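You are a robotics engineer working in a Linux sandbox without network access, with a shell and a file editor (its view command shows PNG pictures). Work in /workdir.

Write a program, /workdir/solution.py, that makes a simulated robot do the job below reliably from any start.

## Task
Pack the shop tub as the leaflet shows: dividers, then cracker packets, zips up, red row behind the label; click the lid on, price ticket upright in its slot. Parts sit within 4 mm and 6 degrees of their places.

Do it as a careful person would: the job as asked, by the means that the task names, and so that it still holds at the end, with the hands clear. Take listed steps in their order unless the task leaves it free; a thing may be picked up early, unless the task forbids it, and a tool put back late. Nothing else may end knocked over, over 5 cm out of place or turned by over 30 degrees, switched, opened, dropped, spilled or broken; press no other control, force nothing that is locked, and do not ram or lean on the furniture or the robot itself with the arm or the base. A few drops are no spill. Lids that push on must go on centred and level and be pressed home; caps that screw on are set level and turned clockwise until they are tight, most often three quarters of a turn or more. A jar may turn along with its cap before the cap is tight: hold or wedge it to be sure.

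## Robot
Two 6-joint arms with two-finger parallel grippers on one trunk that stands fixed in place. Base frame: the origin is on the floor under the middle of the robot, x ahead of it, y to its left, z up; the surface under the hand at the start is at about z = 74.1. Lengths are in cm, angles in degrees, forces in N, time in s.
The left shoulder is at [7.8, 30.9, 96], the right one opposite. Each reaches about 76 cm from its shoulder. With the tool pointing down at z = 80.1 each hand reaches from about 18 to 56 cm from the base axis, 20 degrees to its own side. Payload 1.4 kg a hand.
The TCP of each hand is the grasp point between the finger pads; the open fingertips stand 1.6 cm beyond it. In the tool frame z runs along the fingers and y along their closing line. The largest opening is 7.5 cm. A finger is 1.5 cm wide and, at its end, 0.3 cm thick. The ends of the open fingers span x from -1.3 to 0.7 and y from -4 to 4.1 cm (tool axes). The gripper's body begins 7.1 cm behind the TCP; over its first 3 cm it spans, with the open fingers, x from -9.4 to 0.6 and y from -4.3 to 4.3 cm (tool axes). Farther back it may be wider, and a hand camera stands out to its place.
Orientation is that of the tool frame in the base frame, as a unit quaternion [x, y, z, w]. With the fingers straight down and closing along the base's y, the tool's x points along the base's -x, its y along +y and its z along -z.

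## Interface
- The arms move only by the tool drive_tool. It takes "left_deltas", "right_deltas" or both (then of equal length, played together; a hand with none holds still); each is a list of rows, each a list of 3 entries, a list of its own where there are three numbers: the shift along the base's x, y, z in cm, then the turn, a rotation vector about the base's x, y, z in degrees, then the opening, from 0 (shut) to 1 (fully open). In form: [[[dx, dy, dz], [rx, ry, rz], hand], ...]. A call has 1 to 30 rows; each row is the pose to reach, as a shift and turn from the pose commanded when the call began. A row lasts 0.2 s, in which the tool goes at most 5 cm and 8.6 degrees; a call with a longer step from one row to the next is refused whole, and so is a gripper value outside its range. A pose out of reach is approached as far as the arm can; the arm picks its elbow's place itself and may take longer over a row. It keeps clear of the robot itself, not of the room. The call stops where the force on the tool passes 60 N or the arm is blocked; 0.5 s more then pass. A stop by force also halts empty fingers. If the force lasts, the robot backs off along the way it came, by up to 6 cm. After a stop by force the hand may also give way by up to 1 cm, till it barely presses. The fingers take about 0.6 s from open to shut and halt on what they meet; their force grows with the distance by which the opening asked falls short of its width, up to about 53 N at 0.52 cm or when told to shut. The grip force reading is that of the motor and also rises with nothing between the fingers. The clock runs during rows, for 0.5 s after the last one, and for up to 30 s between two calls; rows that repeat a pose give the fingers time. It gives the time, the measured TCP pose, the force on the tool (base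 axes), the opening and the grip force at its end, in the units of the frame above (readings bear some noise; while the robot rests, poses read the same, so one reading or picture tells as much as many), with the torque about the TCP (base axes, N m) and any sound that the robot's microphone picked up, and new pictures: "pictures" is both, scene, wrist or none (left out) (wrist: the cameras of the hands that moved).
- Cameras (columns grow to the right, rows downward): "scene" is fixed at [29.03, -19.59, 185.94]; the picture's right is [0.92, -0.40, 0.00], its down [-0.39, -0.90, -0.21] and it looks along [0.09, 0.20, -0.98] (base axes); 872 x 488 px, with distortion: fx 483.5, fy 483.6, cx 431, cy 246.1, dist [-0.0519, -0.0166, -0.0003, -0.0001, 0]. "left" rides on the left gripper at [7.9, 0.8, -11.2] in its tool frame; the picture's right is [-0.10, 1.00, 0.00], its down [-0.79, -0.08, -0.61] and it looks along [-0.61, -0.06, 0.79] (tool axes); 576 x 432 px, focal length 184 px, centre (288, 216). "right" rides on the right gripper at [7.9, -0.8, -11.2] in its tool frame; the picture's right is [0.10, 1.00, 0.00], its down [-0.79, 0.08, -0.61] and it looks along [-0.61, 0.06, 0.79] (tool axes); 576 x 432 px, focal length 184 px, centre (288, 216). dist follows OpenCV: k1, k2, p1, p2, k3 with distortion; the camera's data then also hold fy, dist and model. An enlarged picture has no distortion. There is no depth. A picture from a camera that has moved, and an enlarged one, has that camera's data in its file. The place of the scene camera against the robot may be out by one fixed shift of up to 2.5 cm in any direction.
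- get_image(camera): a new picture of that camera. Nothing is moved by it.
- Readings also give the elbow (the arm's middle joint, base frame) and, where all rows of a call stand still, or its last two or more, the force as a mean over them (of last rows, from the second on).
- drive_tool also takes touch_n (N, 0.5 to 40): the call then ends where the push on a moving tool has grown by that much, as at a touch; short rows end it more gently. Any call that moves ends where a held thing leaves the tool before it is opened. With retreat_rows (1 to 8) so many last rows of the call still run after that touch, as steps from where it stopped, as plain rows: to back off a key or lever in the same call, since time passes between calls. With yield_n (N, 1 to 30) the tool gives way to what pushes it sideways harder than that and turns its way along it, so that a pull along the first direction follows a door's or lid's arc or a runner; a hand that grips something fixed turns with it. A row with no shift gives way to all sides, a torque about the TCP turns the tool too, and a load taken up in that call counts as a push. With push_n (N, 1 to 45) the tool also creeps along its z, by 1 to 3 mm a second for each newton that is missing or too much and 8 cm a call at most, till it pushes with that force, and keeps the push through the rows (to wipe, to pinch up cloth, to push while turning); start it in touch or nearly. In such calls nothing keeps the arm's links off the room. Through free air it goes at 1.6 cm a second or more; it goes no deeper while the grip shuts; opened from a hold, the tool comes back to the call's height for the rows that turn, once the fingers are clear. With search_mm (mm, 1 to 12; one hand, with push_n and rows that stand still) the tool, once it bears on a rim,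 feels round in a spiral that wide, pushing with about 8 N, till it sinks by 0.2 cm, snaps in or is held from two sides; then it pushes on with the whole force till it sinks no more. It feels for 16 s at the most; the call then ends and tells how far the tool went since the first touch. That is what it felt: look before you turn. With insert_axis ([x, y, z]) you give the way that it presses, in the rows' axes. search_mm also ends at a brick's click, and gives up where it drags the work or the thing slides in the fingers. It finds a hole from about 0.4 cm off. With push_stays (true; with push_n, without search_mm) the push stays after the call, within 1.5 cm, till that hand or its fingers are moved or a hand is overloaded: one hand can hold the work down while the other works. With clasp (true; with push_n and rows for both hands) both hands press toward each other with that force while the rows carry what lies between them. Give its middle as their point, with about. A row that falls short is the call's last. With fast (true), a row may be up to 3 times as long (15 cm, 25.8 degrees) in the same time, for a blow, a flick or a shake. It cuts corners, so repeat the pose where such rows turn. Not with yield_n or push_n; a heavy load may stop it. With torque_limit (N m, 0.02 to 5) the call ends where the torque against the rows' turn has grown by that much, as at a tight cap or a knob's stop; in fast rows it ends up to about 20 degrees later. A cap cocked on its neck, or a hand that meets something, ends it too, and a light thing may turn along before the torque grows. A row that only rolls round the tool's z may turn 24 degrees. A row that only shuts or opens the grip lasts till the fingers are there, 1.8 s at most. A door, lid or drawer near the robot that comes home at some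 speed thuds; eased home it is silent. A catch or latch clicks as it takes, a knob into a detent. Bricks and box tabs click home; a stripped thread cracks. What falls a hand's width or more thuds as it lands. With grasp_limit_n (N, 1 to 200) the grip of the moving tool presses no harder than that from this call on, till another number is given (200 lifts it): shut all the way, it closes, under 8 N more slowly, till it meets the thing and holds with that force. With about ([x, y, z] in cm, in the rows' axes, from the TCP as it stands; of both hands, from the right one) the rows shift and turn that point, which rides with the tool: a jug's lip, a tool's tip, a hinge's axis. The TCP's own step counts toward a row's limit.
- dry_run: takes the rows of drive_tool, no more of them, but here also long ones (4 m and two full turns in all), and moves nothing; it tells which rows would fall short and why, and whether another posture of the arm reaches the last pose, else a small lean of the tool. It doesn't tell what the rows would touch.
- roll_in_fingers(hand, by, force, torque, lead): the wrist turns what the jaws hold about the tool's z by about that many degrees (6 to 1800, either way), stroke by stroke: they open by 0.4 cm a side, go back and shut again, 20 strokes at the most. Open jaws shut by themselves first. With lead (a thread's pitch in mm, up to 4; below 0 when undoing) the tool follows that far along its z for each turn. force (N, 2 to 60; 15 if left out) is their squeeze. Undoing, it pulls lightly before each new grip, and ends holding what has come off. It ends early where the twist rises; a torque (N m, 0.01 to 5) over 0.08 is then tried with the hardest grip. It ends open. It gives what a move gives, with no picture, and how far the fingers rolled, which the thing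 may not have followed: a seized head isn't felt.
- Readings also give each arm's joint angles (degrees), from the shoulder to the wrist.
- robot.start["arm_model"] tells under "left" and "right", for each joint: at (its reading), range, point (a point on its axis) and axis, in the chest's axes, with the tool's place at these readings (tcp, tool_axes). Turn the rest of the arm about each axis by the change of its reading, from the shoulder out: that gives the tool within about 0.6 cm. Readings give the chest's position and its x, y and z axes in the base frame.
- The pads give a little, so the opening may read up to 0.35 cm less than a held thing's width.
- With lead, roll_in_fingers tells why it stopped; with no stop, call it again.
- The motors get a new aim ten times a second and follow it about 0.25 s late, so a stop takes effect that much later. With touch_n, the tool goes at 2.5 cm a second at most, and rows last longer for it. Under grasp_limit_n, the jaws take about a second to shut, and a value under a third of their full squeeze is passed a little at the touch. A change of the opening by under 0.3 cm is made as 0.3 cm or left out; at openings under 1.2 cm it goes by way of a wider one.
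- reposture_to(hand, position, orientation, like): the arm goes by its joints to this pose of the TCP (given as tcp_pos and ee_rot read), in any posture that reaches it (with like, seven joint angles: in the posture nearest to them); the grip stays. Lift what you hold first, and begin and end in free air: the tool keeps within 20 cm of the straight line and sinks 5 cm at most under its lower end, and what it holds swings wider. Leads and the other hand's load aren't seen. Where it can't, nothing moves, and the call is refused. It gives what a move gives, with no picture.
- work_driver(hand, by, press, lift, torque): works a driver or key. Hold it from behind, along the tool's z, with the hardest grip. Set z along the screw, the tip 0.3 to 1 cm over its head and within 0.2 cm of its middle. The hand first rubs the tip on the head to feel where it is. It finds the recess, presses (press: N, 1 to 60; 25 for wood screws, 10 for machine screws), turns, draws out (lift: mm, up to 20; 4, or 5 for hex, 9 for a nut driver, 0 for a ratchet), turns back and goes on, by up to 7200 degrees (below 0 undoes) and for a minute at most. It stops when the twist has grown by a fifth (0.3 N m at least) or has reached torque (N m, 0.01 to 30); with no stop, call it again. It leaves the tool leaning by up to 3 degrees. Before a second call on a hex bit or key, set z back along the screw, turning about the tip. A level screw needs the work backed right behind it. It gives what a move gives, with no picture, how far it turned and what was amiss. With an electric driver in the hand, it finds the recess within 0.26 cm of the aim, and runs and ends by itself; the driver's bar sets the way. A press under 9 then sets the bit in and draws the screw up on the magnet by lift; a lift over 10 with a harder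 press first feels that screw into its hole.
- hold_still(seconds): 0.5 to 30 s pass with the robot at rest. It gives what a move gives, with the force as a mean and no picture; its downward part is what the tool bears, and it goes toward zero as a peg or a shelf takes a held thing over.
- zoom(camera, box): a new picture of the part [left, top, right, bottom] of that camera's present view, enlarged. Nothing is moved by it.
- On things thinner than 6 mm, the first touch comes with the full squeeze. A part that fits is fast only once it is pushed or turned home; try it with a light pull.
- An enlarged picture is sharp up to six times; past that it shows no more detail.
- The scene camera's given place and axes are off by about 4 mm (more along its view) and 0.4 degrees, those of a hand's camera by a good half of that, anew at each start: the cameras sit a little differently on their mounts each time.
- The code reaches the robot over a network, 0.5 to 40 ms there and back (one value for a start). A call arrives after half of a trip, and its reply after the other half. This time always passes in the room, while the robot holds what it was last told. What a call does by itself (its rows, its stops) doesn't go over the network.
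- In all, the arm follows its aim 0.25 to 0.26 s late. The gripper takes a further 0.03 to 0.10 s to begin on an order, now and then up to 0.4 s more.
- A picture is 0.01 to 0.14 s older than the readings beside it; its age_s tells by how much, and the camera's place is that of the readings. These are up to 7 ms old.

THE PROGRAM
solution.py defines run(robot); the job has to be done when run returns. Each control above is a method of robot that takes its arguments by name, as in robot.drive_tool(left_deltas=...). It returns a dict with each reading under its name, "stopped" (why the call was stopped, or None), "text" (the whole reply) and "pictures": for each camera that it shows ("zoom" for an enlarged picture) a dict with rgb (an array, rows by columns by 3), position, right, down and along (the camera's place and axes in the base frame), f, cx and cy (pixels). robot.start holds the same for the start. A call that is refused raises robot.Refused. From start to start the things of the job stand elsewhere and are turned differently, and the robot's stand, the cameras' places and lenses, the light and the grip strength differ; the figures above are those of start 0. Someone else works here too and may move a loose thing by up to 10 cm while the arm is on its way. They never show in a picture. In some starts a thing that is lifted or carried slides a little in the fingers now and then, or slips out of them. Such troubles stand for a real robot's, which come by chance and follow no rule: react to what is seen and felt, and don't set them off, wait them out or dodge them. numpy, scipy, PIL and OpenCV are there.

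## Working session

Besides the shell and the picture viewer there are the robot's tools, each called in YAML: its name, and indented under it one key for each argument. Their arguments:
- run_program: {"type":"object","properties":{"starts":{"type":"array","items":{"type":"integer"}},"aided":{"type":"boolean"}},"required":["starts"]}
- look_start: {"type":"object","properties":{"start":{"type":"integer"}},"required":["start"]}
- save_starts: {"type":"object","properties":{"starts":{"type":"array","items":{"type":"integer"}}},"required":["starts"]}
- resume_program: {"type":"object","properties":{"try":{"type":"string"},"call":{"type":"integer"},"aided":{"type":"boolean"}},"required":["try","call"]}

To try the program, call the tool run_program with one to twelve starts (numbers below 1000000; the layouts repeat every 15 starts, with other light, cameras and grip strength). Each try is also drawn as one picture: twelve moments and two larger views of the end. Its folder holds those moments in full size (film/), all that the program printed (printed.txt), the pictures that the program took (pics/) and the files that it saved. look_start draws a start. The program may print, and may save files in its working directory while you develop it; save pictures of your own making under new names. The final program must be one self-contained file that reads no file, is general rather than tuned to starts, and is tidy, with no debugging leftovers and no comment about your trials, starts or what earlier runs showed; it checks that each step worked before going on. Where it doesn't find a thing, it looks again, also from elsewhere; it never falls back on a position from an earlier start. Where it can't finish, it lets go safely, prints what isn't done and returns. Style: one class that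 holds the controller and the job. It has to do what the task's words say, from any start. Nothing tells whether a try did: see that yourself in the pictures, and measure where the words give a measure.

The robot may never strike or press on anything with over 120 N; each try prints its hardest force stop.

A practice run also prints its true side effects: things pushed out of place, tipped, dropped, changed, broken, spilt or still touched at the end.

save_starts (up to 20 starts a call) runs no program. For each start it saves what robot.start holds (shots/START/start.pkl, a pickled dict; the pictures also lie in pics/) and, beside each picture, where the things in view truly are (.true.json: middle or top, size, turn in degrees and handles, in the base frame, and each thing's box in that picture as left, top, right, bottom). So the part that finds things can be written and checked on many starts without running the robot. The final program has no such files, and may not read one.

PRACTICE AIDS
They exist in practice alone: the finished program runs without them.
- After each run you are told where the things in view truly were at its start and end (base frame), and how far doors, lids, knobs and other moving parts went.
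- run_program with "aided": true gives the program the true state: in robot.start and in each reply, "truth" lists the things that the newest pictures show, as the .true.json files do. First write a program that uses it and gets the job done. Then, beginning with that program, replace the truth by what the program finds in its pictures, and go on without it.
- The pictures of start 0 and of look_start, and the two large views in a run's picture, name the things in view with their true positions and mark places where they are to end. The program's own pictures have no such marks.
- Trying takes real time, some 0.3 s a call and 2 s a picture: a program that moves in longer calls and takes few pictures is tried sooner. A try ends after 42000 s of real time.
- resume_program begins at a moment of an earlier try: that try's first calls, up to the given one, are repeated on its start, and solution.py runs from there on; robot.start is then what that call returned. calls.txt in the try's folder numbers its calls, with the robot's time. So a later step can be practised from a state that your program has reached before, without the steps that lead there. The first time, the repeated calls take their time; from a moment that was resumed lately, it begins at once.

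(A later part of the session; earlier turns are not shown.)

```bash
cd /workdir && cat src/a_geo.py && cat src/b_shapes.py && cat build.sh dev/hook.py dev/e1.py dev/e3.py dev/ed.py
```

```text
"""Packs the shop tub: dividers, cracker packets, lid and price ticket.

Every thing is an edge model that is fitted to the hand cameras' pictures. One Kalman filter holds
the places of the things together with the arms' hidden errors, so each look also calibrates the
arm that took it. Lengths are in cm at the things' nominal size; their common scale is estimated.
"""
from contextlib import suppress
from functools import partial
from itertools import product
from types import SimpleNamespace as Record

import cv2
import numpy as np
from scipy.ndimage import gaussian_filter, gaussian_filter1d, map_coordinates
from scipy.optimize import linear_sum_assignment
from scipy.spatial import ConvexHull
from scipy.spatial.distance import cdist
from scipy.spatial.transform import Rotation

U, V, W = np.eye(3)
ZERO = np.zeros(3)
DEG = np.pi / 180
ORIGIN = np.array([45., 0., 74.])
JOINTS, BENT = [0, 1, 3, 4, 5, 6], 55
OPEN, EMPTY, TIP, TIP_CORNERS = 7.5, .025, 1.6, np.array([-1.3, .7])
SWING = np.arange(-42, 43, 6)
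SIDE_POST, FRONT_POST = (28, 25, 106, -34, 42), (15, 12, 104, -70, 30)


# ---------------------------------------------------------------- geometry

def frame(rotation=np.eye(3), position=ZERO):
    pose = np.eye(4)
    pose[:3, :3], pose[:3, 3] = rotation, position
    return pose


def inverse(pose):
    return frame(pose[:3, :3].T, -pose[:3, :3].T @ pose[:3, 3])


def rotation(vector):
    return cv2.Rodrigues(np.asarray(vector, float))[0]


def turn_vector(matrix):
    sine = (matrix - matrix.T)[[2, 0, 1], [1, 2, 0]] / 2
    if np.trace(matrix) < 2.9:
        return cv2.Rodrigues(np.ascontiguousarray(matrix))[0].ravel()
    return sine * (1 + sine @ sine / 6)


def twist(six):
    return frame(rotation(six[3:]), six[:3])


def untwist(pose):
    return np.r_[pose[:3, 3], turn_vector(pose[:3, :3])]


def shift(x=0., y=0., z=0.):
    return frame(position=(x, y, z))


def turn(axis, degrees):
    return frame(rotation(axis * degrees * DEG))


def apply(pose, points):
    return np.asarray(points, float) @ pose[:3, :3].T + pose[:3, 3]


def heading(pose):
    return np.arctan2(pose[1, 0], pose[0, 0]) / DEG


def blend(start, end, part):
    six = untwist(inverse(start) @ end)
    return start @ twist(six * part)


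def from_quaternion(q):
    q = np.array(q, float) / np.linalg.norm(q)
    sine = np.linalg.norm(q[:3])
    return rotation(q[:3] / max(sine, 1e-9) * 2 * np.arctan2(sine, q[3]))


def tool(yaw=0., pitch=0., roll=0.):
    """Fingers down, camera behind; pitch leans them away from the camera, roll to its left."""
    return turn(W, yaw) @ turn(U, roll) @ turn(V, -pitch) @ frame(np.diag([-1., 1., -1.]))


def sigmas(length, angle):
    return np.r_[np.broadcast_to(length, 3), np.broadcast_to(angle, 3) * DEG]


def stage(rise, length, angle, aside=0., lean=0.):
    """A halt on a part's way down to its place, and how near to it the part has to come."""
    return Record(offset=shift(aside, 0, rise) @ turn(V, lean), tolerance=sigmas(length, angle))


def on_table(x=0., y=0.):
    return shift(x, y, ORIGIN[2])


def box_points(box, spacing=2.5):
    """A lattice over a box that is given as three (low, high) pairs."""
    axes = [np.linspace(low, high, 2 + int((high - low) / spacing)) for low, high in box]
    return np.stack(np.meshgrid(*axes), -1).reshape(-1, 3)


def forward(chain, joints, jacobian=False):
    pose, axes, points = np.eye(4), [], []
    for axis, point, angle in zip(chain.axes, chain.points, (joints - chain.zero) * DEG):
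        axes.append(pose[:3, :3] @ axis)
        points.append(pose[:3, :3] @ point + pose[:3, 3])
        about = rotation(axis * angle)
        pose = pose @ frame(about, point - about @ point)
    pose = pose @ chain.tool
    if not jacobian:
        return pose
    return pose, np.vstack([np.cross(axes, pose[:3, 3] - points).T, np.transpose(axes)])


def solve_joints(chain, target, joints, limits):
    """The joints nearest to the target pose, and the miss in cm."""
    weight = np.array([1, 1, 1, 20, 20, 20.])
    for _ in range(40):
        pose, jacobian = forward(chain, joints, True)
        miss = weight * np.r_[target[:3, 3] - pose[:3, 3], turn_vector(target[:3, :3] @ pose[:3, :3].T)]
        if np.linalg.norm(miss) < .003:
            break
        jacobian = jacobian * weight[:, None]
        step = np.linalg.solve(jacobian.T @ jacobian + .3 * np.eye(6), jacobian.T @ miss) / DEG
        moved = np.clip(joints + step * min(1, 25 / np.abs(step).max()), *limits.T)
        if np.abs(moved - joints).max() < .002:
            break
        joints = moved
    return joints, np.linalg.norm(miss)


# ---------------------------------------------------------------- edge models
# A thing's axes: u along its length, v across (the tub's label faces -v), w up from its foot.

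# A tint mixes red, green, blue, and the least and the greatest of the three. Some have two mixes, for
# different grounds: the one that shows the stronger edge counts.
TINTS = {'green': [(-1, 1, 0, 0, 0)], 'blue': [(-1, 0, 1, 0, 0)], 'red': [(1, -1, 0, 0, 0)],
         'yellow': [(.7, .5, -1, 0, 0), (.4, .4, -1.5, 0, 0)], 'pale': [(-.2, .2, 1, 0, 0), (0, 0, 0, 1.2, -1.2)],
         'bright': [(.33, .34, .33, 0, 0)], 'pink': [(.7, -1.3, .6, 0, 0)], 'grey': [(0, 0, 0, 1.3, -1)],
         'scarlet': [(.6, -1, 0, 0, 0), (.4, 0, -1, 0, 0)], 'white': [(0, 0, 0, 1.3, -.9), (0, 0, 0, 1.5, -1.5)]}
TINT_MIX = np.array([(mixes[0], mixes[-1]) for mixes in TINTS.values()], np.float32)
POINT, ALONG, FACE, OTHER = (slice(k, k + 3) for k in (0, 3, 6, 9))
TINT, BAR, WEIGHT, RADIUS, ROUGH = range(12, 17)

TUB = Record(length=9.44, width=5.98, height=9.64, floor=.32, groove=3.02, row=2.91, cell=6.17)
PLATE = Record(long=9.085, short=5.615, height=5.3, half=.1)
PACKET = Record(width=2.7, half=1.01, height=8.48,
                skin=[(2.76, .03, 8.38), (2.63, .03, -.16), (2.08, .41, -.05), (0, .48, -.04), (2.17, .72, 1.15),
                      (2.06, .84, 4.49), (0, .96, 1.37), (0, 1., 5.12), (1.63, .99, 3.4)])
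SKIN = ConvexHull([(end * u, side * v, w) for u, v, w in PACKET.skin for end in (-1, 1) for side in (-1, 1)])
TRAY = Record(pitch=6.85, row=4.81, foot=.585, height=3.44)
RACK = Record(pitch=2.5, foot=.585, height=1.73, length=4.13)
TICKET = Record(width=2.92, height=4.83, band=3.87)
LID = Record(length=9.86, width=6.35, height=.9, ridge=3.53, half=.77, top=2.9, seat=9.15, floor=1.7)
NEAR_SITE = on_table(34, 0) @ turn(W, -90)
COLOURS = {'red': (.07, .0), 'orange': (.05, -.04), 'green': (-.03, -.05), 'white': (0, 0)}


def edge(start, end, face, tint, other=ZERO, bar=0., weight=1., radius=0., rough=.05, step=.5):
    """Samples of an edge whose tint falls toward face; with other, only where it is an outline."""
    start, end = np.array(start, float), np.array(end, float)
    length = np.linalg.norm(end - start)
    count = max(1, round(length / step))
    points = start + (end - start) * ((np.arange(count) + .5) / count)[:, None]
    rest = np.r_[(end - start) / length, face, other, list(TINTS).index(tint), bar, weight, radius, rough]
    return np.c_[points, np.tile(rest, (count, 1))]


def model(edges=(), blocks=(), convex=False, panes=()):
    """Edge samples, blocks (u0, u1, v0, v1, w0, w1) that hide what lies behind, and panes that do not."""
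    blocks, panes = (np.sort(np.array(boxes, float).reshape(-1, 3, 2), axis=2) for boxes in (blocks, panes))
    return Record(edges=np.vstack([np.zeros((0, 17)), *edges]), blocks=blocks, inner=blocks[:0] if convex else blocks,
                  solids=np.vstack([blocks, panes]))


def placed(shape, pose, panes=()):
    edges = shape.edges.copy()
    edges[:, POINT] = apply(pose, edges[:, POINT])
    for part in (ALONG, FACE, OTHER):
        edges[:, part] = edges[:, part] @ pose[:3, :3].T
    return model([edges], apply(pose, shape.blocks.transpose(0, 2, 1)).transpose(0, 2, 1), not len(shape.inner), panes)


def joined(*shapes):
    return model([shape.edges for shape in shapes], np.vstack([shape.blocks for shape in shapes]))


def plate_model(length, height, tint, tops, bottoms, notches=(), upright=True):
    """Of an upright plate the top shows as a lit bar; else it is an outline like the other sides."""
    half, edges = PLATE.half, []
    for side in (-1, 1):
        v = side * half
        edges += [edge((a, 0, height), (b, 0, height), side * V, tint, radius=.085) if upright
                  else edge((a, v, height), (b, v, height), W, tint, side * V) for a, b in tops]
        edges += [edge((a, v, 0), (b, v, 0), -W, tint, side * V, weight=.6) for a, b in bottoms]
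        for end in (-1, 1):
            edges.append(edge((end * length, v, .5), (end * length, v, height - .5), end * U, tint, side * V, step=.3))
            edges += [edge((u - end * .15, v, low), (u - end * .15, v, high), end * U, tint, side * V, weight=.5)
                      for u, low, high in notches]
    return model(edges, [(-length, length, -half, half, 0, height)])


def long_model(upright=True):
    return plate_model(PLATE.long, PLATE.height, 'yellow', [(-8.7, 8.7)], [(-8.6, -3.6), (-2.4, 2.4), (3.6, 8.6)],
                       [(u, .5, 2.5) for u in (-TUB.groove, TUB.groove)], upright)


def short_model(upright=True):
    return plate_model(PLATE.short, PLATE.height, 'blue', [(-5.3, -3.4), (-2.4, -.5), (.5, 2.4), (3.4, 5.3)],
                       [(-5.2, 5.2)], [(u, 2.9, 4.8) for u in (-TUB.row, 0, TUB.row)], upright)


def ticket_model(upright=True):
    """Where it lies anyhow, its red band and its price tell which way up it is."""
    width, height, band = TICKET.width, TICKET.height, TICKET.band
    card = plate_model(width, height, 'pale', [(-2.7, 2.7)], [(-2.7, 2.7)])
    edges = [plate_model(width, band, 'white', [], [(-2.7, 2.7)]).edges]
    for v in (-PLATE.half, PLATE.half):
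        edges += [edge((-u, v, w), (u, v, w), face, tint, rough=.08) for u, w, face, tint in
                  ((2.7, height, W, 'scarlet'), (2.7, band, W, 'white'), (2.1, 3.36, -W, 'bright'), (2.1, 1.7, W, 'bright'))]
    return card if upright else model(edges, card.blocks)


def rack_model():
    edges, blocks = [], []
    for slot in range(-3, 3):
        for side in (-1, 1):
            near, far = (slot * RACK.pitch + side * v for v in (.165, .853))
            blocks.append((-RACK.length, RACK.length, near, far, 0, RACK.height))
            edges += [edge((-3.8, v, RACK.height), (3.8, v, RACK.height), face, 'bright', weight=.3, step=.9)
                      for v, face in ((near, -side * V), (far, side * V))]
    return model(edges, blocks)


def tray_model():
    length, outer, inner, top, edges, blocks = 10.42, 1.617, 1.139, TRAY.height, [], []
    for row in range(4):
        v = (row - 1.5) * TRAY.row
        for side in (-1, 1):
            edges.append(edge((-length, v + side * outer, top), (length, v + side * outer, top), side * V, 'green',
                              step=.7))
            edges += [edge((u - 2.9, v + side * inner, top), (u + 2.9, v + side * inner, top), -side * V, 'green',
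                           step=.7) for u in (-TRAY.pitch, 0, TRAY.pitch)]
            edges += [edge((side * u, v - 1, top), (side * u, v + 1, top), side * face, 'green', step=.3)
                      for u, face in ((3.08, -U), (3.70, U), (9.82, -U), (length, U))]
            blocks += [(-length, length, v + side * inner, v + side * outer, 0, top),
                       (side * 9.82, side * length, v - outer, v + outer, 0, top)]
    return model(edges, blocks, panes=[(-length, length, -8.85, 8.85, 0, top)])


def packet_model():
    """A pillow: wherever its skin turns away from the eye, it shows greyer than what lies behind."""
    width, half, height = PACKET.width, PACKET.half, PACKET.height
    edges = []
    for face, corners in enumerate(SKIN.simplices):
        for k, other in enumerate(SKIN.neighbors[face]):
            normals, (start, end) = SKIN.equations[[face, other], :3], SKIN.points[np.delete(corners, k)]
            over_hollow = abs(start[1] - end[1]) > .1 and max(start[2], end[2]) > 7
            if face < other and normals[0] @ normals[1] < .999 and not over_hollow:
                edges.append(edge(start, end, normals[0], 'grey', normals[1], rough=.09, step=.35))
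    edges += [edge((u, 0, 7.2), (u, 0, 8.3), np.sign(u) * U, 'grey', np.sign(v) * V, rough=.09, step=.3)
              for u, v, _ in SKIN.points[:4]]
    return model(edges, [(-2.2, 2.2, -half, half, 0, 6.4), (-width, width, -.4, .4, 0, height)], True)


def tub_model():
    length, width, edges, walls = 9.33, 5.845, [], []
    for side in (-1, 1):
        for w, weight in ((9.546, 1.), (.15, .5)):
            edges.append(edge((-9, side * width, w), (9, side * width, w), V, 'pale', bar=.2, weight=weight))
            edges.append(edge((side * length, -5.5, w), (side * length, 5.5, w), U, 'pale', bar=.2, weight=weight))
        edges.append(edge((side * 4.18, -6, 1.2), (side * 4.18, -6, 3.5), side * U, 'red', step=.3))
        edges.append(edge((-3.9, -6, 2.35 + side * 1.45), (3.9, -6, 2.35 + side * 1.45), side * W, 'red'))
        walls += [(-length, length, side * width - .12, side * width + .12, 0, TUB.height),
                  (side * length - .12, side * length + .12, -width, width, 0, TUB.height)]
    floor = -length, length, -width, width, 0, TUB.floor
    return model(edges, [(-4.1, 4.1, -5.97, -5.87, 1., 3.7)], panes=[floor, *walls])


def lid_model():
    radius, edges = .35, []
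    length, width = LID.length - radius, LID.width - radius
    for side in (-1, 1):
        for w, face in ((LID.height - radius, W), (radius, -W)):
            edges.append(edge((-9, side * width, w), (9, side * width, w), side * V, 'pink', face, radius=radius))
            edges.append(edge((side * length, -5.6, w), (side * length, 5.6, w), side * U, 'pink', face, radius=radius))
    return model(edges, [(-LID.length, LID.length, -LID.width, LID.width, 0, LID.height),
                         (-LID.ridge, LID.ridge, -LID.half, LID.half, LID.height, LID.top)], True)


def hand_model(opening):
    levels = [(1.7, .4, -1.6, .45), (.4, -.9, -2.7, .7), (-.9, -2.4, -3.9, 1.25), (-2.4, -4, -5.2, 1.8),
              (-4, -5.6, -6.5, 2.4)]
    blocks = [(back, .75, side * (opening / 2 - .05), side * (opening / 2 + thick), low, high)
              for low, high, back, thick in levels for side in (-1, 1)]
    return model([], blocks + [(-9.4, .8, -5.5, 5.5, -20, -5.6)])



def hand_points(opening, spacing=2.5):
    boxes = [*hand_model(opening).blocks[:-1], ((-9.4, .8), (-5, 5), (-12, -7)), ((5.5, 10), (-3, 3), (-14, -9.9))]
    return np.vstack([box_points(box, spacing) for box in boxes])
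#!/bin/sh
# ./build.sh        -> final program;  ./build.sh dev/e1.py -> with dev hooks
cd /workdir
if [ -n "$1" ]; then cat src/*.py dev/hook.py "$1" > solution.py; else cat src/*.py > solution.py; fi
python3 -m pyflakes solution.py 2>/dev/null | head; python3 -c "import ast;ast.parse(open('solution.py').read())"

# ================================================================ dev hooks
import pickle, time, traceback, os
np.set_printoptions(precision=2, suppress=True, linewidth=200)
def xyz(T): return np.r_[T[:3,3],heading(T)].round(2)
def six(T):
    e=untwist(T); return np.r_[e[:3],e[3:]/DEG].round(2)
def draw(im,view,shape,pose):
    e=visible(view,shape,pose)
    if not len(e): return
    x,n,sc,_=outline(view,e,pose); y,_,q=match(view,e,pose,3)
    for a,b,m,qq,w,s in zip(x,y,n,q,e[:,WEIGHT],sc):
        t=np.array([-m[1],m[0]])*2; c=(0,255,0) if qq>.3*w and np.linalg.norm(a-b)<max(1.2,.05*s) else (0,0,255)
        cv2.line(im,tuple(((a-t)*16).astype(int)),tuple(((a+t)*16).astype(int)),c,1,cv2.LINE_AA,4)
_print=print; _log=[]
def print(*a,**k):
    if not _log: _log.append(open('log.txt','w'))
    _print(*a,file=_log[0],flush=True)
def say(*a): print(*a); _print(*a)
def reshape(s):
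    if hasattr(s,'level'):
        for a in s.arms: s.mean[a.base[2]]-=s.mean[s.level[0]]*(1+s.mean[s.scale[0]])
        J=np.eye(len(s.mean)); J[s.level[0]]=0
        for a in s.arms: J[a.base[2],s.level[0]]=-1
        s.covariance=J@s.covariance@J.T; del s.level
        for p in [s.site]+[getattr(t,'origin',None) for t in s.things]:
            if p is not None: p[2,3]=74
    M={'tub':tub_model,'rack':rack_model,'tray':tray_model,'lid':lid_model,'ticket':ticket_model,'short divider':short_model,'long divider':long_model}; C={}
    for t in s.things:
        k=t.name if t.name in M else 'p'
        if k=='tub' and t.hull[2,1]>10: t.shape=placed(lid_model(),shift(z=LID.seat),[(-TUB.length,TUB.length,-TUB.width,TUB.width,0,TUB.height)]); continue
        if k not in C: C[k]=M.get(k,packet_model)()
        t.shape=C[k]; t.__dict__.setdefault('fallen',False)
        if k in('ticket','short divider','long divider'): t.shapes=C[k],M[k](False); t.shape=t.shapes[t.fallen]
        else: t.shapes=[t.shape]*2
class Dev(Packer):
    n=0; verbose=True
    def state(s):
        return {k:v for k,v in s.__dict__.items() if k not in('robot',)}
    def photograph(s,arm,*a,**k):
        v=Packer.photograph(s,arm,*a,**k); s.n+=1; v.n=s.n
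        v.im=v.rgb[:,:,::-1].astype(np.uint8); cv2.imwrite('v%03d.png'%s.n,v.im); v.im=np.clip(255*(v.im/255)**.75,0,255).astype(np.uint8)
        st=s.state(); st['covariance']=st['covariance'].astype(np.float64)
        import gzip; pickle.dump((st,arm.name,v.focal,v.centre),gzip.open('v%03d.pkl'%s.n,'wb',1))
        return v
    def measure(s,view,thing,*a,**k):
        f=Packer.measure(s,view,thing,*a,**k); s._f=f; s._all=getattr(s,'_all',[])[-3:]+[f]; return f
    def track(s,view,thing):
        e0=inverse(s.eye(view.arm))@s.pose(thing); s._all=[]; ok=Packer.track(s,view,thing); A=s._all
        f=s._f if ok else A[0]; s.note(view,thing,f,ok,e0,'JOLT' if ok and f is not A[0] else 'track'); s._all=[]; return ok
    def note(s,view,thing,f,ok,e0,what):
        s.cover(view,thing); draw(view.im,view,s.whole(thing),f.pose); cv2.imwrite('o%03d.jpg'%view.n,view.im)
        f.view=None; s._f=None
        print('  v%03d %s %s %s %s sc %.2f n %.0f sur %.1f d'%(view.n,view.arm.name[0],what,thing.name,'ok' if ok else 'FAIL',f.score,f.agreed,f.surprise),six(inverse(e0)@f.pose),'f %.0f'%view.focal)
    def update(s,arm,thing,found):
        Packer.update(s,arm,thing,found); s._f=found
    def candidate(s,view,thing,*a,**k):
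        t=time.time(); f,p=Packer.candidate(s,view,thing,*a,**k); s.note(view,thing,f,True,f.pose,'cand %.1fs %s'%(time.time()-t,xyz(p))); return f,p
    def read(s,reply):
        Packer.read(s,reply); s.now=reply['time_s']
        odd=[l for l in reply.get('text','').split('\n') if l.strip() and not l.startswith(('time_s','left_','right_','chest','heard','stopped','picture')) and 'joints allow' not in l]
        if odd and reply is not s.robot.start: print('#TEXT',' | '.join(odd)[:300])
    def drive(s,arm,path,grip=None,**o):
        goal=forward(arm.chain,path[-1])@arm.rest; r=Packer.drive(s,arm,path,grip,**o)
        if s.verbose: print('t%.1f %s'%(s.now,arm.name[0]),s.pose(arm)[:3,3].round(2),'err',np.r_[arm.reading[:3,3]-goal[:3,3],turn_vector(arm.reading[:3,:3]@goal[:3,:3].T)/DEG].round(2),'w',arm.width,'F',arm.force,{k:v for k,v in o.items() if k!='insert_axis'} or '',(r or '')[:75],s.heard)
        return r
    def make_out(s,views,part,middle,extent):
        t=time.time(); b=Packer.make_out(s,views,part,middle,extent); F=s.__dict__.pop('fits',[b,b]); i=[x is b for x in F].index(True); mid=lambda p:apply(p,part.hull.mean(1))
        print('# made out',part.name,'v',s.n,mid(b.pose).round(1),'yaw %.0f tilt %.0f'%(heading(b.pose),np.degrees(np.arccos(b.pose[2,2]))),'M %.2f flip %.2f next %.2f'%(b.merit,F[i^1].merit,max([x.merit for x in F if np.linalg.norm(mid(x.pose)-mid(b.pose))>2],default=0)),'%.0fs'%(time.time()-t))
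        for v in views: draw(v.im,v,part.shape,inverse(v.eye)@b.pose); cv2.imwrite('o%03d.jpg'%v.n,v.im)
        V=[Record(rgb=v.rgb.astype(np.uint8),focal=v.focal,centre=v.centre,covers=v.covers,eye=v.eye) for v in views]
        pickle.dump((s.state(),part,middle,extent,V),open('hunt%03d.pkl'%s.n,'wb')); return b
    def safest(s,part,holds,*a):
        t=time.time(); r=Packer.safest(s,part,holds,*a)
        print('# safest risk %.1f'%r[0],r[1] and (r[1].name,'cost %.2f op %.1f'%(r[2].cost,r[2].opening),r[2].grasp[:3,3].round(1),'z',(s.pose(part)@r[2].grasp)[:3,2].round(2)),'%.0fs'%(time.time()-t)); return r
    def make_room(s,part):
        r=Packer.make_room(s,part); print('# make_room',r); return r
    def hunt(s,part):
        Packer.hunt(s,part); s.save('hunted%d'%s.robot.calls)
    def lose(s,part):
        say('SLIP at step',getattr(s,'step',0),part.name,'t',s.now,xyz(s.pose(part))); print(traceback.format_exc()); Packer.lose(s,part); s.save('slip%d'%s.robot.calls)
    def debug(s,*a): print(*a)
    def miss(s,part,goal):
        m=Packer.miss(s,part,goal); print('   miss',six(inverse(s.pose(s.tub)@goal)@s.pose(part)),'own',s.mean[part.slots]/sigmas(1,1)); return m
    def attempt(s,step):
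        def logged():
            try: return step()
            except Exception as e: print(traceback.format_exc()); say('SETBACK step',s.step,repr(e)); raise
        return Packer.attempt(s,logged)
    def report(s):
        sd=np.sqrt(np.diag(s.covariance))
        print('scale %.4f %.4f'%(s.mean[s.scale[0]],sd[s.scale[0]]))
        for a in s.arms:
            print(a.name,'off',s.mean[a.offset],sd[a.offset],'base',s.mean[a.base],'seat',s.mean[a.seat]/sigmas(1,1),sd[a.seat]/sigmas(1,1))
        for t in (s.tub,s.rack,s.tray,s.lid): print(t.name,xyz(s.pose(t)))
    def save(s,name):
        pickle.dump(s.state(),open(name+'.pkl','wb')); print('SAVED',name,'t',s.now,'call',s.robot.calls)
    @classmethod
    def load(cls,robot,path):
        s=cls.__new__(cls); s.__dict__.update(pickle.load(open(path,'rb'))); s.robot=robot; reshape(s); s.read(robot.start); return s
class Counting:
    def __init__(s,robot): s.r=robot; s.start=robot.start; s.Refused=robot.Refused; s.calls=0
    def __getattr__(s,k):
        def f(**o): s.calls+=1; return getattr(s.r,k)(**o)
        return f
def resume(robot,run,name):
    import re
    s=Dev.load(robot,'/workdir/runs/%s/%s.pkl'%(run,name))
    m=re.search(r'SAVED %s t \S+ call (\d+)'%name,open('/workdir/runs/%s/log.txt'%run).read()); robot.calls=int(m.group(1)) if m else 0
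    return s
def play(s,first=0,last=99):
    for i,(name,step) in enumerate(s.steps()):
        if first<=i<=last:
            print('=== STEP',i,name); s.step=i
            if s.attempt(step) is not None: s.save('fail'); say('GAVE UP at',i,name); break
            s.save('s%02d'%i)
    s.report(); say('done t %.0f pics %d'%(s.now,s.n))
def audit(s):
    T={}
    for c in ('scene','left','right'):
        for t in s.robot.get_image(camera=c).get('truth') or []: T[(t['name'],*np.round(t['centre'],0))]=t
    T=list(T.values()); tub=[t for t in T if t['name']=='shop tub']
    if not tub: return
    tub=tub[0]; k=1+s.mean[s.scale[0]]; B=inverse(shift(*tub['centre'])@turn(W,tub['yaw'])); worst={}
    for t in T:
        p=apply(B,t['centre'])/k+(0,0,TUB.height/2); n=t['name']; yaw=(t['yaw']-tub['yaw']+45)%90-45
        if 'packet' in n: G=[(u*TUB.cell,(list(COLOURS).index(n.split()[0])-1.5)*TUB.row,TUB.floor+4.23) for u in(-1,0,1)]; n='packet'
        elif 'short' in n: G=[(u*TUB.groove,0,TUB.floor+2.65) for u in(-1,1)]
        elif 'long' in n: G=[(0,u*TUB.row,TUB.floor+2.65) for u in(-1,0,1)]
        elif 'lid' in n: G=[(0,0,LID.seat+LID.top/2)]
        elif 'ticket' in n: G=[(0,0,LID.seat+LID.floor+TICKET.height/2)]
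        else: continue
        d=min((p-g for g in G),key=np.linalg.norm); print('  audit',t['name'],d,'yaw %.1f tilt %.1f'%(yaw,t['tilt']))
        w=worst.setdefault(n.split()[-1][:3] if 'div' not in n else 'div',[0,0,0,0]); w[0]+=1; w[1:]=np.maximum(w[1:],(np.linalg.norm(d),abs(yaw),t['tilt']))
    say('AUDIT',' '.join('%s%d %.2f y%.0f t%.0f;'%(n,*w) for n,w in worst.items()))
def run(robot):
    t=time.time(); robot=Counting(robot)
    try: experiment(robot)
    except Exception: print(traceback.format_exc()); say(traceback.format_exc()[-300:])
    say('real %.0f s'%(time.time()-t))
def auto(robot,cls=None):
    import re,glob
    best=None
    for f in sorted(glob.glob('/workdir/runs/*/log.txt')):
        for name,t,c in re.findall(r'SAVED (\w+) t (\S+) call (\d+)',open(f).read()):
            if abs(float(t)-robot.start['time_s'])<3 and os.path.exists(f[:-7]+name+'.pkl'):
                st=pickle.load(open(f[:-7]+name+'.pkl','rb'))
                if 'left' not in st: continue
                d=sum(np.abs(st[a].joints-np.array(robot.start[a+'_joint angles'])[JOINTS]).sum() for a in('left','right'))+abs(float(t)-robot.start['time_s'])*.1
                if best is None or d<best[0]: best=d,f.split('/')[-2],name
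    say('resume',best); s=resume(robot,*best[1:])
    if cls: s.__class__=cls
    fresh=Packer.__new__(Packer); fresh.mean,fresh.covariance=np.zeros(0),np.zeros((0,0)); fresh.left,fresh.right,fresh.things=s.left,s.right,[]; fresh.prepare_job()
    for k,v in fresh.__dict__.items(): s.__dict__.setdefault(k,v)
    for t in s.things:
        f=next(f for f in fresh.things if t.name.endswith(f.name))
        for k,v in f.__dict__.items():
            if k not in t.__dict__ or k in('enough','post','rolls','opening','release','squeeze','bite'): setattr(t,k,v)
    s.resumed=best[2]; return s
def experiment(robot):
    s=Dev(robot); play(s); audit(s)
def experiment(robot):
    s=auto(robot); first=int(s.resumed[1:])+1
    play(s,first,first+N-1); audit(s)
N=2
def sub(p,old,new,count=1):
    s=open(p).read(); assert old in s,(p,old); open(p,'w').write(s.replace(old,new,count))
def between(p,a,b,new):
    s=open(p).read(); i=s.index(a); j=s.index(b,i); open(p,'w').write(s[:i]+new+s[j:])
A,B,C,D,E=('/workdir/src/%s.py'%n for n in ('a_geo','b_shapes','c_vision','d_core','e_job'))
```

```bash
cd /workdir && cp -r src src_bak11 && ls runs | tail -15; cat dev/lg.sh; sh dev/lg.sh 064_start131 20 1 200 | tail -42 | cut -c1-200
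```

```text
063_start96
063_start97
063_start98
063_start99
064_start111
064_start115
064_start123
064_start124
064_start125
064_start126
064_start131
064_start132
064_start133
064_start134
064_start137
#!/bin/sh
# lg.sh run step from to
awk "/=== STEP $2 /,/=== STEP $(($2+1)) /" /workdir/runs/$1/log.txt | grep -E "^(t[0-9]|  v|   miss|SET|SLIP|#)" | sed -E 's/ err \[[^]]*\]//; s/stopped in row.*/STOP/; s/ +/ /g; s/ f [0-9]+$//; s/[{}'"'"']//g' | sed -n "${3:-1},${4:-999}p" | cut -c1-150
t739.0 r [ 28.09 -25.01 106.11] w 1.03 F [0.6 0.7 0. ] 
t743.2 l [ 48.32 37.55 102.49] w 7.48 F [-1.6 0.1 -0.3] 
 v236 l cand 1.1s [ 60.06 39.55 73.61 -109.25] lid ok sc 0.69 n 80 sur 3.0 d [0. 0. 0. 0. 0. 0.]
 v237 l cand 1.3s [ 59.81 39.65 73.79 -109.38] lid ok sc 0.92 n 107 sur 1.1 d [0. 0. 0. 0. 0. 0.]
t749.0 l [60.34 39.47 81.88] w 3.03 F [-2.8 -0.3 -0.2] 
 v238 l track lid ok sc 0.97 n 86 sur 2.2 d [ 0.04 -0.17 -0.25 -0.28 0. 0.09]
t750.1 l [60.45 39.34 79.34] w 3.03 F [-0.9 -0.6 0.6] 
t751.6 l [60.46 39.37 76.82] w 3.03 F [-0.1 -0.3 0.5] touch_n: 12 
t752.7 l [60.4 39.42 76.77] w 1.44 F [ 1.5 -0.1 2.1] grasp_limit_n: 200 
t754.3 l [60.32 39.39 83.42] w 1.44 F [ 2.4 -0.8 -1.3] 
t762.3 l [36.99 -0.64 89.02] w 1.44 F [ 0. -0.4 -1.6] 
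 v239 r track tub ok sc 0.91 n 130 sur 2.6 d [ 0.37 0.12 -0.25 -0.16 -0.27 -0.36]
 v239 r track lid ok sc 1.00 n 98 sur 2.5 d [ 0.35 0.05 0.13 -0.23 0.67 -0.15]
t763.9 l [37.03 -1.15 88.43] w 1.44 F [-1.3 0.7 -0.9] touch_n: 8 
 v240 r track tub ok sc 0.91 n 127 sur 0.3 d [-0. 0.01 -0.02 -0.04 0.01 0. ]
 v240 r track lid ok sc 1.00 n 97 sur 0.8 d [ 0.05 -0.02 0. 0.02 0.04 0.12]
 v241 l track tub FAIL sc 0.00 n 0 sur 0.0 d [0. 0. 0. 0. 0. 0.]
 v241 l track lid ok sc 1.00 n 92 sur 1.1 d [ 0.15 0. -0.03 0.08 -0.07 0.16]
 miss [ 0.18 0. 0.01 -0.08 0.17 -0.39] own [ 0.45 -0. 0.06 -0.22 0.69 0.08]
t765.9 l [37.04 -1.5 86.82] w 1.44 F [-0.6 0.1 -0.6] touch_n: 8 
 v242 r track tub ok sc 0.84 n 66 sur 0.1 d [-0.01 -0.01 -0.01 -0.01 0. 0.01]
 v242 r track lid ok sc 1.00 n 96 sur 0.3 d [ 0.03 -0.01 0.03 -0.04 -0.02 -0.02]
 v243 l track tub FAIL sc 0.00 n 0 sur 0.0 d [0. 0. 0. 0. 0. 0.]
 v243 l track lid ok sc 0.99 n 91 sur 0.1 d [ 0. 0. -0. 0.01 0.02 -0.01]
 miss [-0.07 0.02 0.01 0.15 0.15 0.03] own [ 0.45 -0. 0.06 -0.23 0.71 0.06]
t767.8 l [37.16 -1.56 85.99] w 1.44 F [ 0.4 -0.7 1.1] touch_n: 8 
 miss [-0.16 -0.09 0.05 0.07 0.23 0.06] own [ 0.45 -0. 0.06 -0.23 0.71 0.06]
t770.7 l [37.15 -1.64 85.68] w 1.44 F [ 1.3 0.5 14.2] push_n: 15 snap
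t771.5 l [37.17 -1.65 85.77] w 1.44 F [-0.7 0. 5.6] snap
t772.4 l [37.43 -1.8 85.78] w 3.04 F [-0.3 0.4 4.8] snap
t774.2 l [37.22 -1.59 93.29] w 3.04 F [-0.7 0.6 -0.4] snap
 v244 r track tub ok sc 0.81 n 64 sur 0.2 d [ 0.21 -0.19 -0. 0. -0. 0.42]
 v244 r track lid ok sc 0.99 n 115 sur 1.4 d [-0.07 0.07 -0.17 -0.7 0.29 -0.34]
 v245 l track tub FAIL sc 0.00 n 0 sur 0.0 d [0. 0. 0. 0. 0. 0.]
 v245 l track lid ok sc 1.00 n 92 sur 2.2 d [-0.22 0.05 -0.04 0.12 0.29 0. ]
 miss [-0.08 0.07 -0.17 -0.65 0.34 -0.32] own [-0.08 0.07 -0.17 -0.65 0.34 -0.32]
```

```bash
cd /workdir && for r in runs/064_*; do echo $r; awk '/=== STEP 20/{f=1} /=== STEP 21/{f=0} f' $r/log.txt | grep -B1 -A3 "push_n': [1-4]5" | grep '^t' | cut -c1-170 ; done | head -120; grep -h "SAVED s19" runs/064_*/log.txt
```

```text
runs/064_start111
t813.2 l [37.35 -0.76 86.16] err [ 0.07 -0.2  -0.33 -0.59 -0.42 -0.11] w 1.48 F [-0.9  1.  15.9] {'push_n': 15}  
t816.1 l [37.32 -0.73 85.94] err [-0.03  0.03 -0.2  -0.16 -0.16  0.02] w 1.48 F [-1.2  1.8 23.4] {'push_n': 25}  snap
t817.0 l [37.38 -0.8  86.09] err [ 0.07 -0.08 -0.66 -0.08 -0.08  0.01] w 1.48 F [-2.1  2.4 11.2]   snap
t817.8 l [37.39 -0.84 86.15] err [ 0.01 -0.04 -0.26 -0.09 -0.1  -0.07] w 1.48 F [-3.   1.7  5.7]   snap
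t818.7 l [37.25 -0.67 85.9 ] err [-0.14  0.17 -0.28  0.51  0.67  0.07] w 2.96 F [-1.   0.3  0.9]   snap
runs/064_start115
runs/064_start123
t799.1 l [35.05 -1.28 85.94] err [-0.04 -0.02 -0.31 -0.17 -0.02 -0.08] w 1.52 F [ 0.6  1.9 13.7] {'push_n': 15}  snap
t799.8 l [35.08 -1.32 86.02] err [ 0.03 -0.04 -0.35  0.    0.   -0.  ] w 1.52 F [-0.9  2.7  3.4]   snap
t801.0 l [35.14 -1.3  85.9 ] err [ 0.06  0.03 -0.13  0.33  0.22  0.2 ] w 3.01 F [ 0.7  1.2 -0.6]   snap
t802.7 l [35.28 -1.37 93.69] err [ 0.15 -0.05 -0.24 -0.07 -0.2   0.21] w 3.01 F [ 0.1 -0.3 -0.4]   snap
runs/064_start124
t1376.3 l [37.01 -1.08 85.79] err [-0.04 -0.   -0.3  -0.19  0.   -0.01] w 1.44 F [-2.4  2.1 14. ] {'push_n': 15}  snap
t1377.1 l [37.03 -1.25 85.86] err [ 0.01 -0.18 -0.36  0.1  -0.1  -0.06] w 1.44 F [-2.9  2.8  4.9]   snap
t1378.3 l [37.11 -1.22 85.59] err [ 0.08  0.03 -0.27  0.08 -0.08  0.02] w 3.03 F [-0.1 -0.1  2.4]   snap
t1380.0 l [37.18 -1.16 93.34] err [ 0.04  0.05 -0.25  0.    0.   -0.  ] w 3.03 F [ 0.1 -0.7 -0.6]   snap
runs/064_start125
t993.7 l [36.97 -1.19 85.89] err [-0.03 -0.13 -0.47 -0.59  0.12  0.13] w 1.53 F [ 1.4  1.6 15.6] {'push_n': 15}  
t996.6 l [36.96 -1.19 85.7 ] err [ 0.   -0.   -0.2  -0.26 -0.25 -0.03] w 1.55 F [-0.6  4.2 26. ] {'push_n': 25}  
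t999.5 l [36.77 -1.19 84.94] err [-0.19 -0.   -0.8  -0.24  0.63  0.18] w 1.57 F [-2.3  6.  33. ] {'push_n': 35}  snap
t1000.7 l [37.07 -1.56 85.7 ] err [ 0.32 -0.39 -0.47 -0.75 -0.74  0.  ] w 1.57 F [-0.4  4.  17.9]   snap
t1001.4 l [37.09 -1.63 85.81] err [ 0.02 -0.07 -0.5   0.06 -0.1  -0.06] w 1.57 F [0.  1.4 9.4]   snap
t1002.2 l [37.09 -1.65 85.83] err [ 0.   -0.02 -0.24  0.    0.   -0.  ] w 1.57 F [0.8 2.7 4.5]   snap
runs/064_start126
t946.0 l [37.27 -1.01 85.69] err [ 0.    0.02 -0.36 -0.16 -0.16  0.03] w 1.46 F [-0.7  0.4 13. ] {'push_n': 15}  snap
t946.7 l [37.26 -1.07 85.76] err [-0.01 -0.06 -0.33  0.    0.   -0.  ] w 1.46 F [-3.6  3.   5.6]   snap
t947.9 l [37.23 -1.09 85.67] err [-0.03 -0.02 -0.09 -0.08 -0.08  0.01] w 2.95 F [-0.4  0.4  3.8]   snap
t949.6 l [37.32 -0.99 93.21] err [ 0.08  0.08 -0.45  0.08  0.24 -0.05] w 2.95 F [-0.9  0.6 -1.6]   snap
runs/064_start131
t770.7 l [37.15 -1.64 85.68] err [ 0.   -0.07 -0.29 -0.01 -0.35 -0.09] w 1.44 F [ 1.3  0.5 14.2] {'push_n': 15}  snap
t771.5 l [37.17 -1.65 85.77] err [ 0.01 -0.01 -0.35 -0.18 -0.14  0.11] w 1.44 F [-0.7  0.   5.6]   snap
t772.4 l [37.43 -1.8  85.78] err [ 0.25 -0.14  0.02 -0.25 -0.74 -0.01] w 3.04 F [-0.3  0.4  4.8]   snap
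t774.2 l [37.22 -1.59 93.29] err [-0.19  0.2  -0.46  0.51  0.8  -0.08] w 3.04 F [-0.7  0.6 -0.4]   snap
runs/064_start132
t809.9 l [36.95 -1.59 85.9 ] err [-0.04  0.04 -0.25 -0.24 -0.23  0.04] w 1.46 F [-1.6  0.2 14.1] {'push_n': 15}  
t812.9 l [36.95 -1.54 85.69] err [-0.01  0.05 -0.21 -0.08 -0.05  0.17] w 1.46 F [-2.8  1.3 23.5] {'push_n': 25}  snap
t813.8 l [37.   -1.59 85.88] err [ 0.05 -0.05 -0.62  0.    0.   -0.  ] w 1.46 F [-4.5  2.5  9.6]   snap
t814.5 l [37.03 -1.58 85.92] err [ 0.03  0.01 -0.22 -0.16  0.   -0.  ] w 1.46 F [-1.9  1.   7.5]   snap
t815.3 l [37.07 -1.59 86.01] err [ 0.04 -0.01 -0.09  0.    0.13 -0.19] w 1.46 F [-2.3  1.1  2.8]   snap
runs/064_start133
t1006.8 l [35.61 -0.93 85.89] err [-0.01  0.01 -0.29  0.06 -0.22  0.13] w 1.44 F [-2.7  1.4 14.3] {'push_n': 15}  snap
t1007.6 l [35.63 -0.95 85.98] err [ 0.02 -0.02 -0.35  0.    0.   -0.  ] w 1.44 F [-2.5  1.9  4.7]   snap
t1008.7 l [35.61 -0.97 85.72] err [-0.02 -0.02 -0.25  0.18  0.33  0.01] w 3.04 F [-1.4  1.2  0.6]   snap
t1010.5 l [35.7  -0.86 93.53] err [ 0.04  0.07 -0.19  0.18  0.17  0.04] w 3.04 F [ 1.3 -0.5 -0.4]   snap
runs/064_start134
t760.9 l [36.88 -0.69 86.19] err [ 0.01  0.05 -0.26 -0.1  -0.23  0.11] w 1.45 F [ 0.1  0.4 14.8] {'push_n': 15}  
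t763.8 l [36.85 -0.69 86.01] err [-0.03 -0.   -0.17 -0.08 -0.08  0.01] w 1.45 F [-1.8  0.9 23.7] {'push_n': 25}  
t766.8 l [36.58 -0.48 85.21] err [-0.26  0.21 -0.8   0.41  0.41  0.03] w 1.48 F [-1.9  2.4 34.8] {'push_n': 35}  snap
t767.9 l [36.84 -0.83 85.92] err [ 0.25 -0.35 -0.54 -0.73 -0.57 -0.02] w 1.48 F [-3.   2.5 22.2]   snap
t768.9 l [36.92 -0.92 86.07] err [ 0.08 -0.08 -0.6  -0.08 -0.08  0.01] w 1.48 F [-2.3  2.2 10.2]   snap
t769.6 l [36.96 -0.94 86.16] err [ 0.04 -0.02 -0.2   0.    0.   -0.  ] w 1.48 F [-1.4  2.3  4.8]   snap
runs/064_start137
t875.2 l [36.84 -1.38 85.79] err [-0.02 -0.01 -0.31 -0.25  0.1   0.06] w 1.44 F [-3.2  2.4 12.3] {'push_n': 15}  snap
t875.9 l [36.83 -1.41 85.85] err [-0.01 -0.03 -0.31 -0.   -0.16  0.04] w 1.44 F [-3.3  1.3  7.9]   snap
SAVED s19 t 714.8 call 480
SAVED s19 t 684.9 call 481
SAVED s19 t 725.3 call 491
SAVED s19 t 1314.0 call 705
SAVED s19 t 931.1 call 555
SAVED s19 t 853.0 call 520
SAVED s19 t 732.7 call 502
SAVED s19 t 749.5 call 500
SAVED s19 t 950.2 call 565
SAVED s19 t 712.8 call 489
SAVED s19 t 763.5 call 505
```

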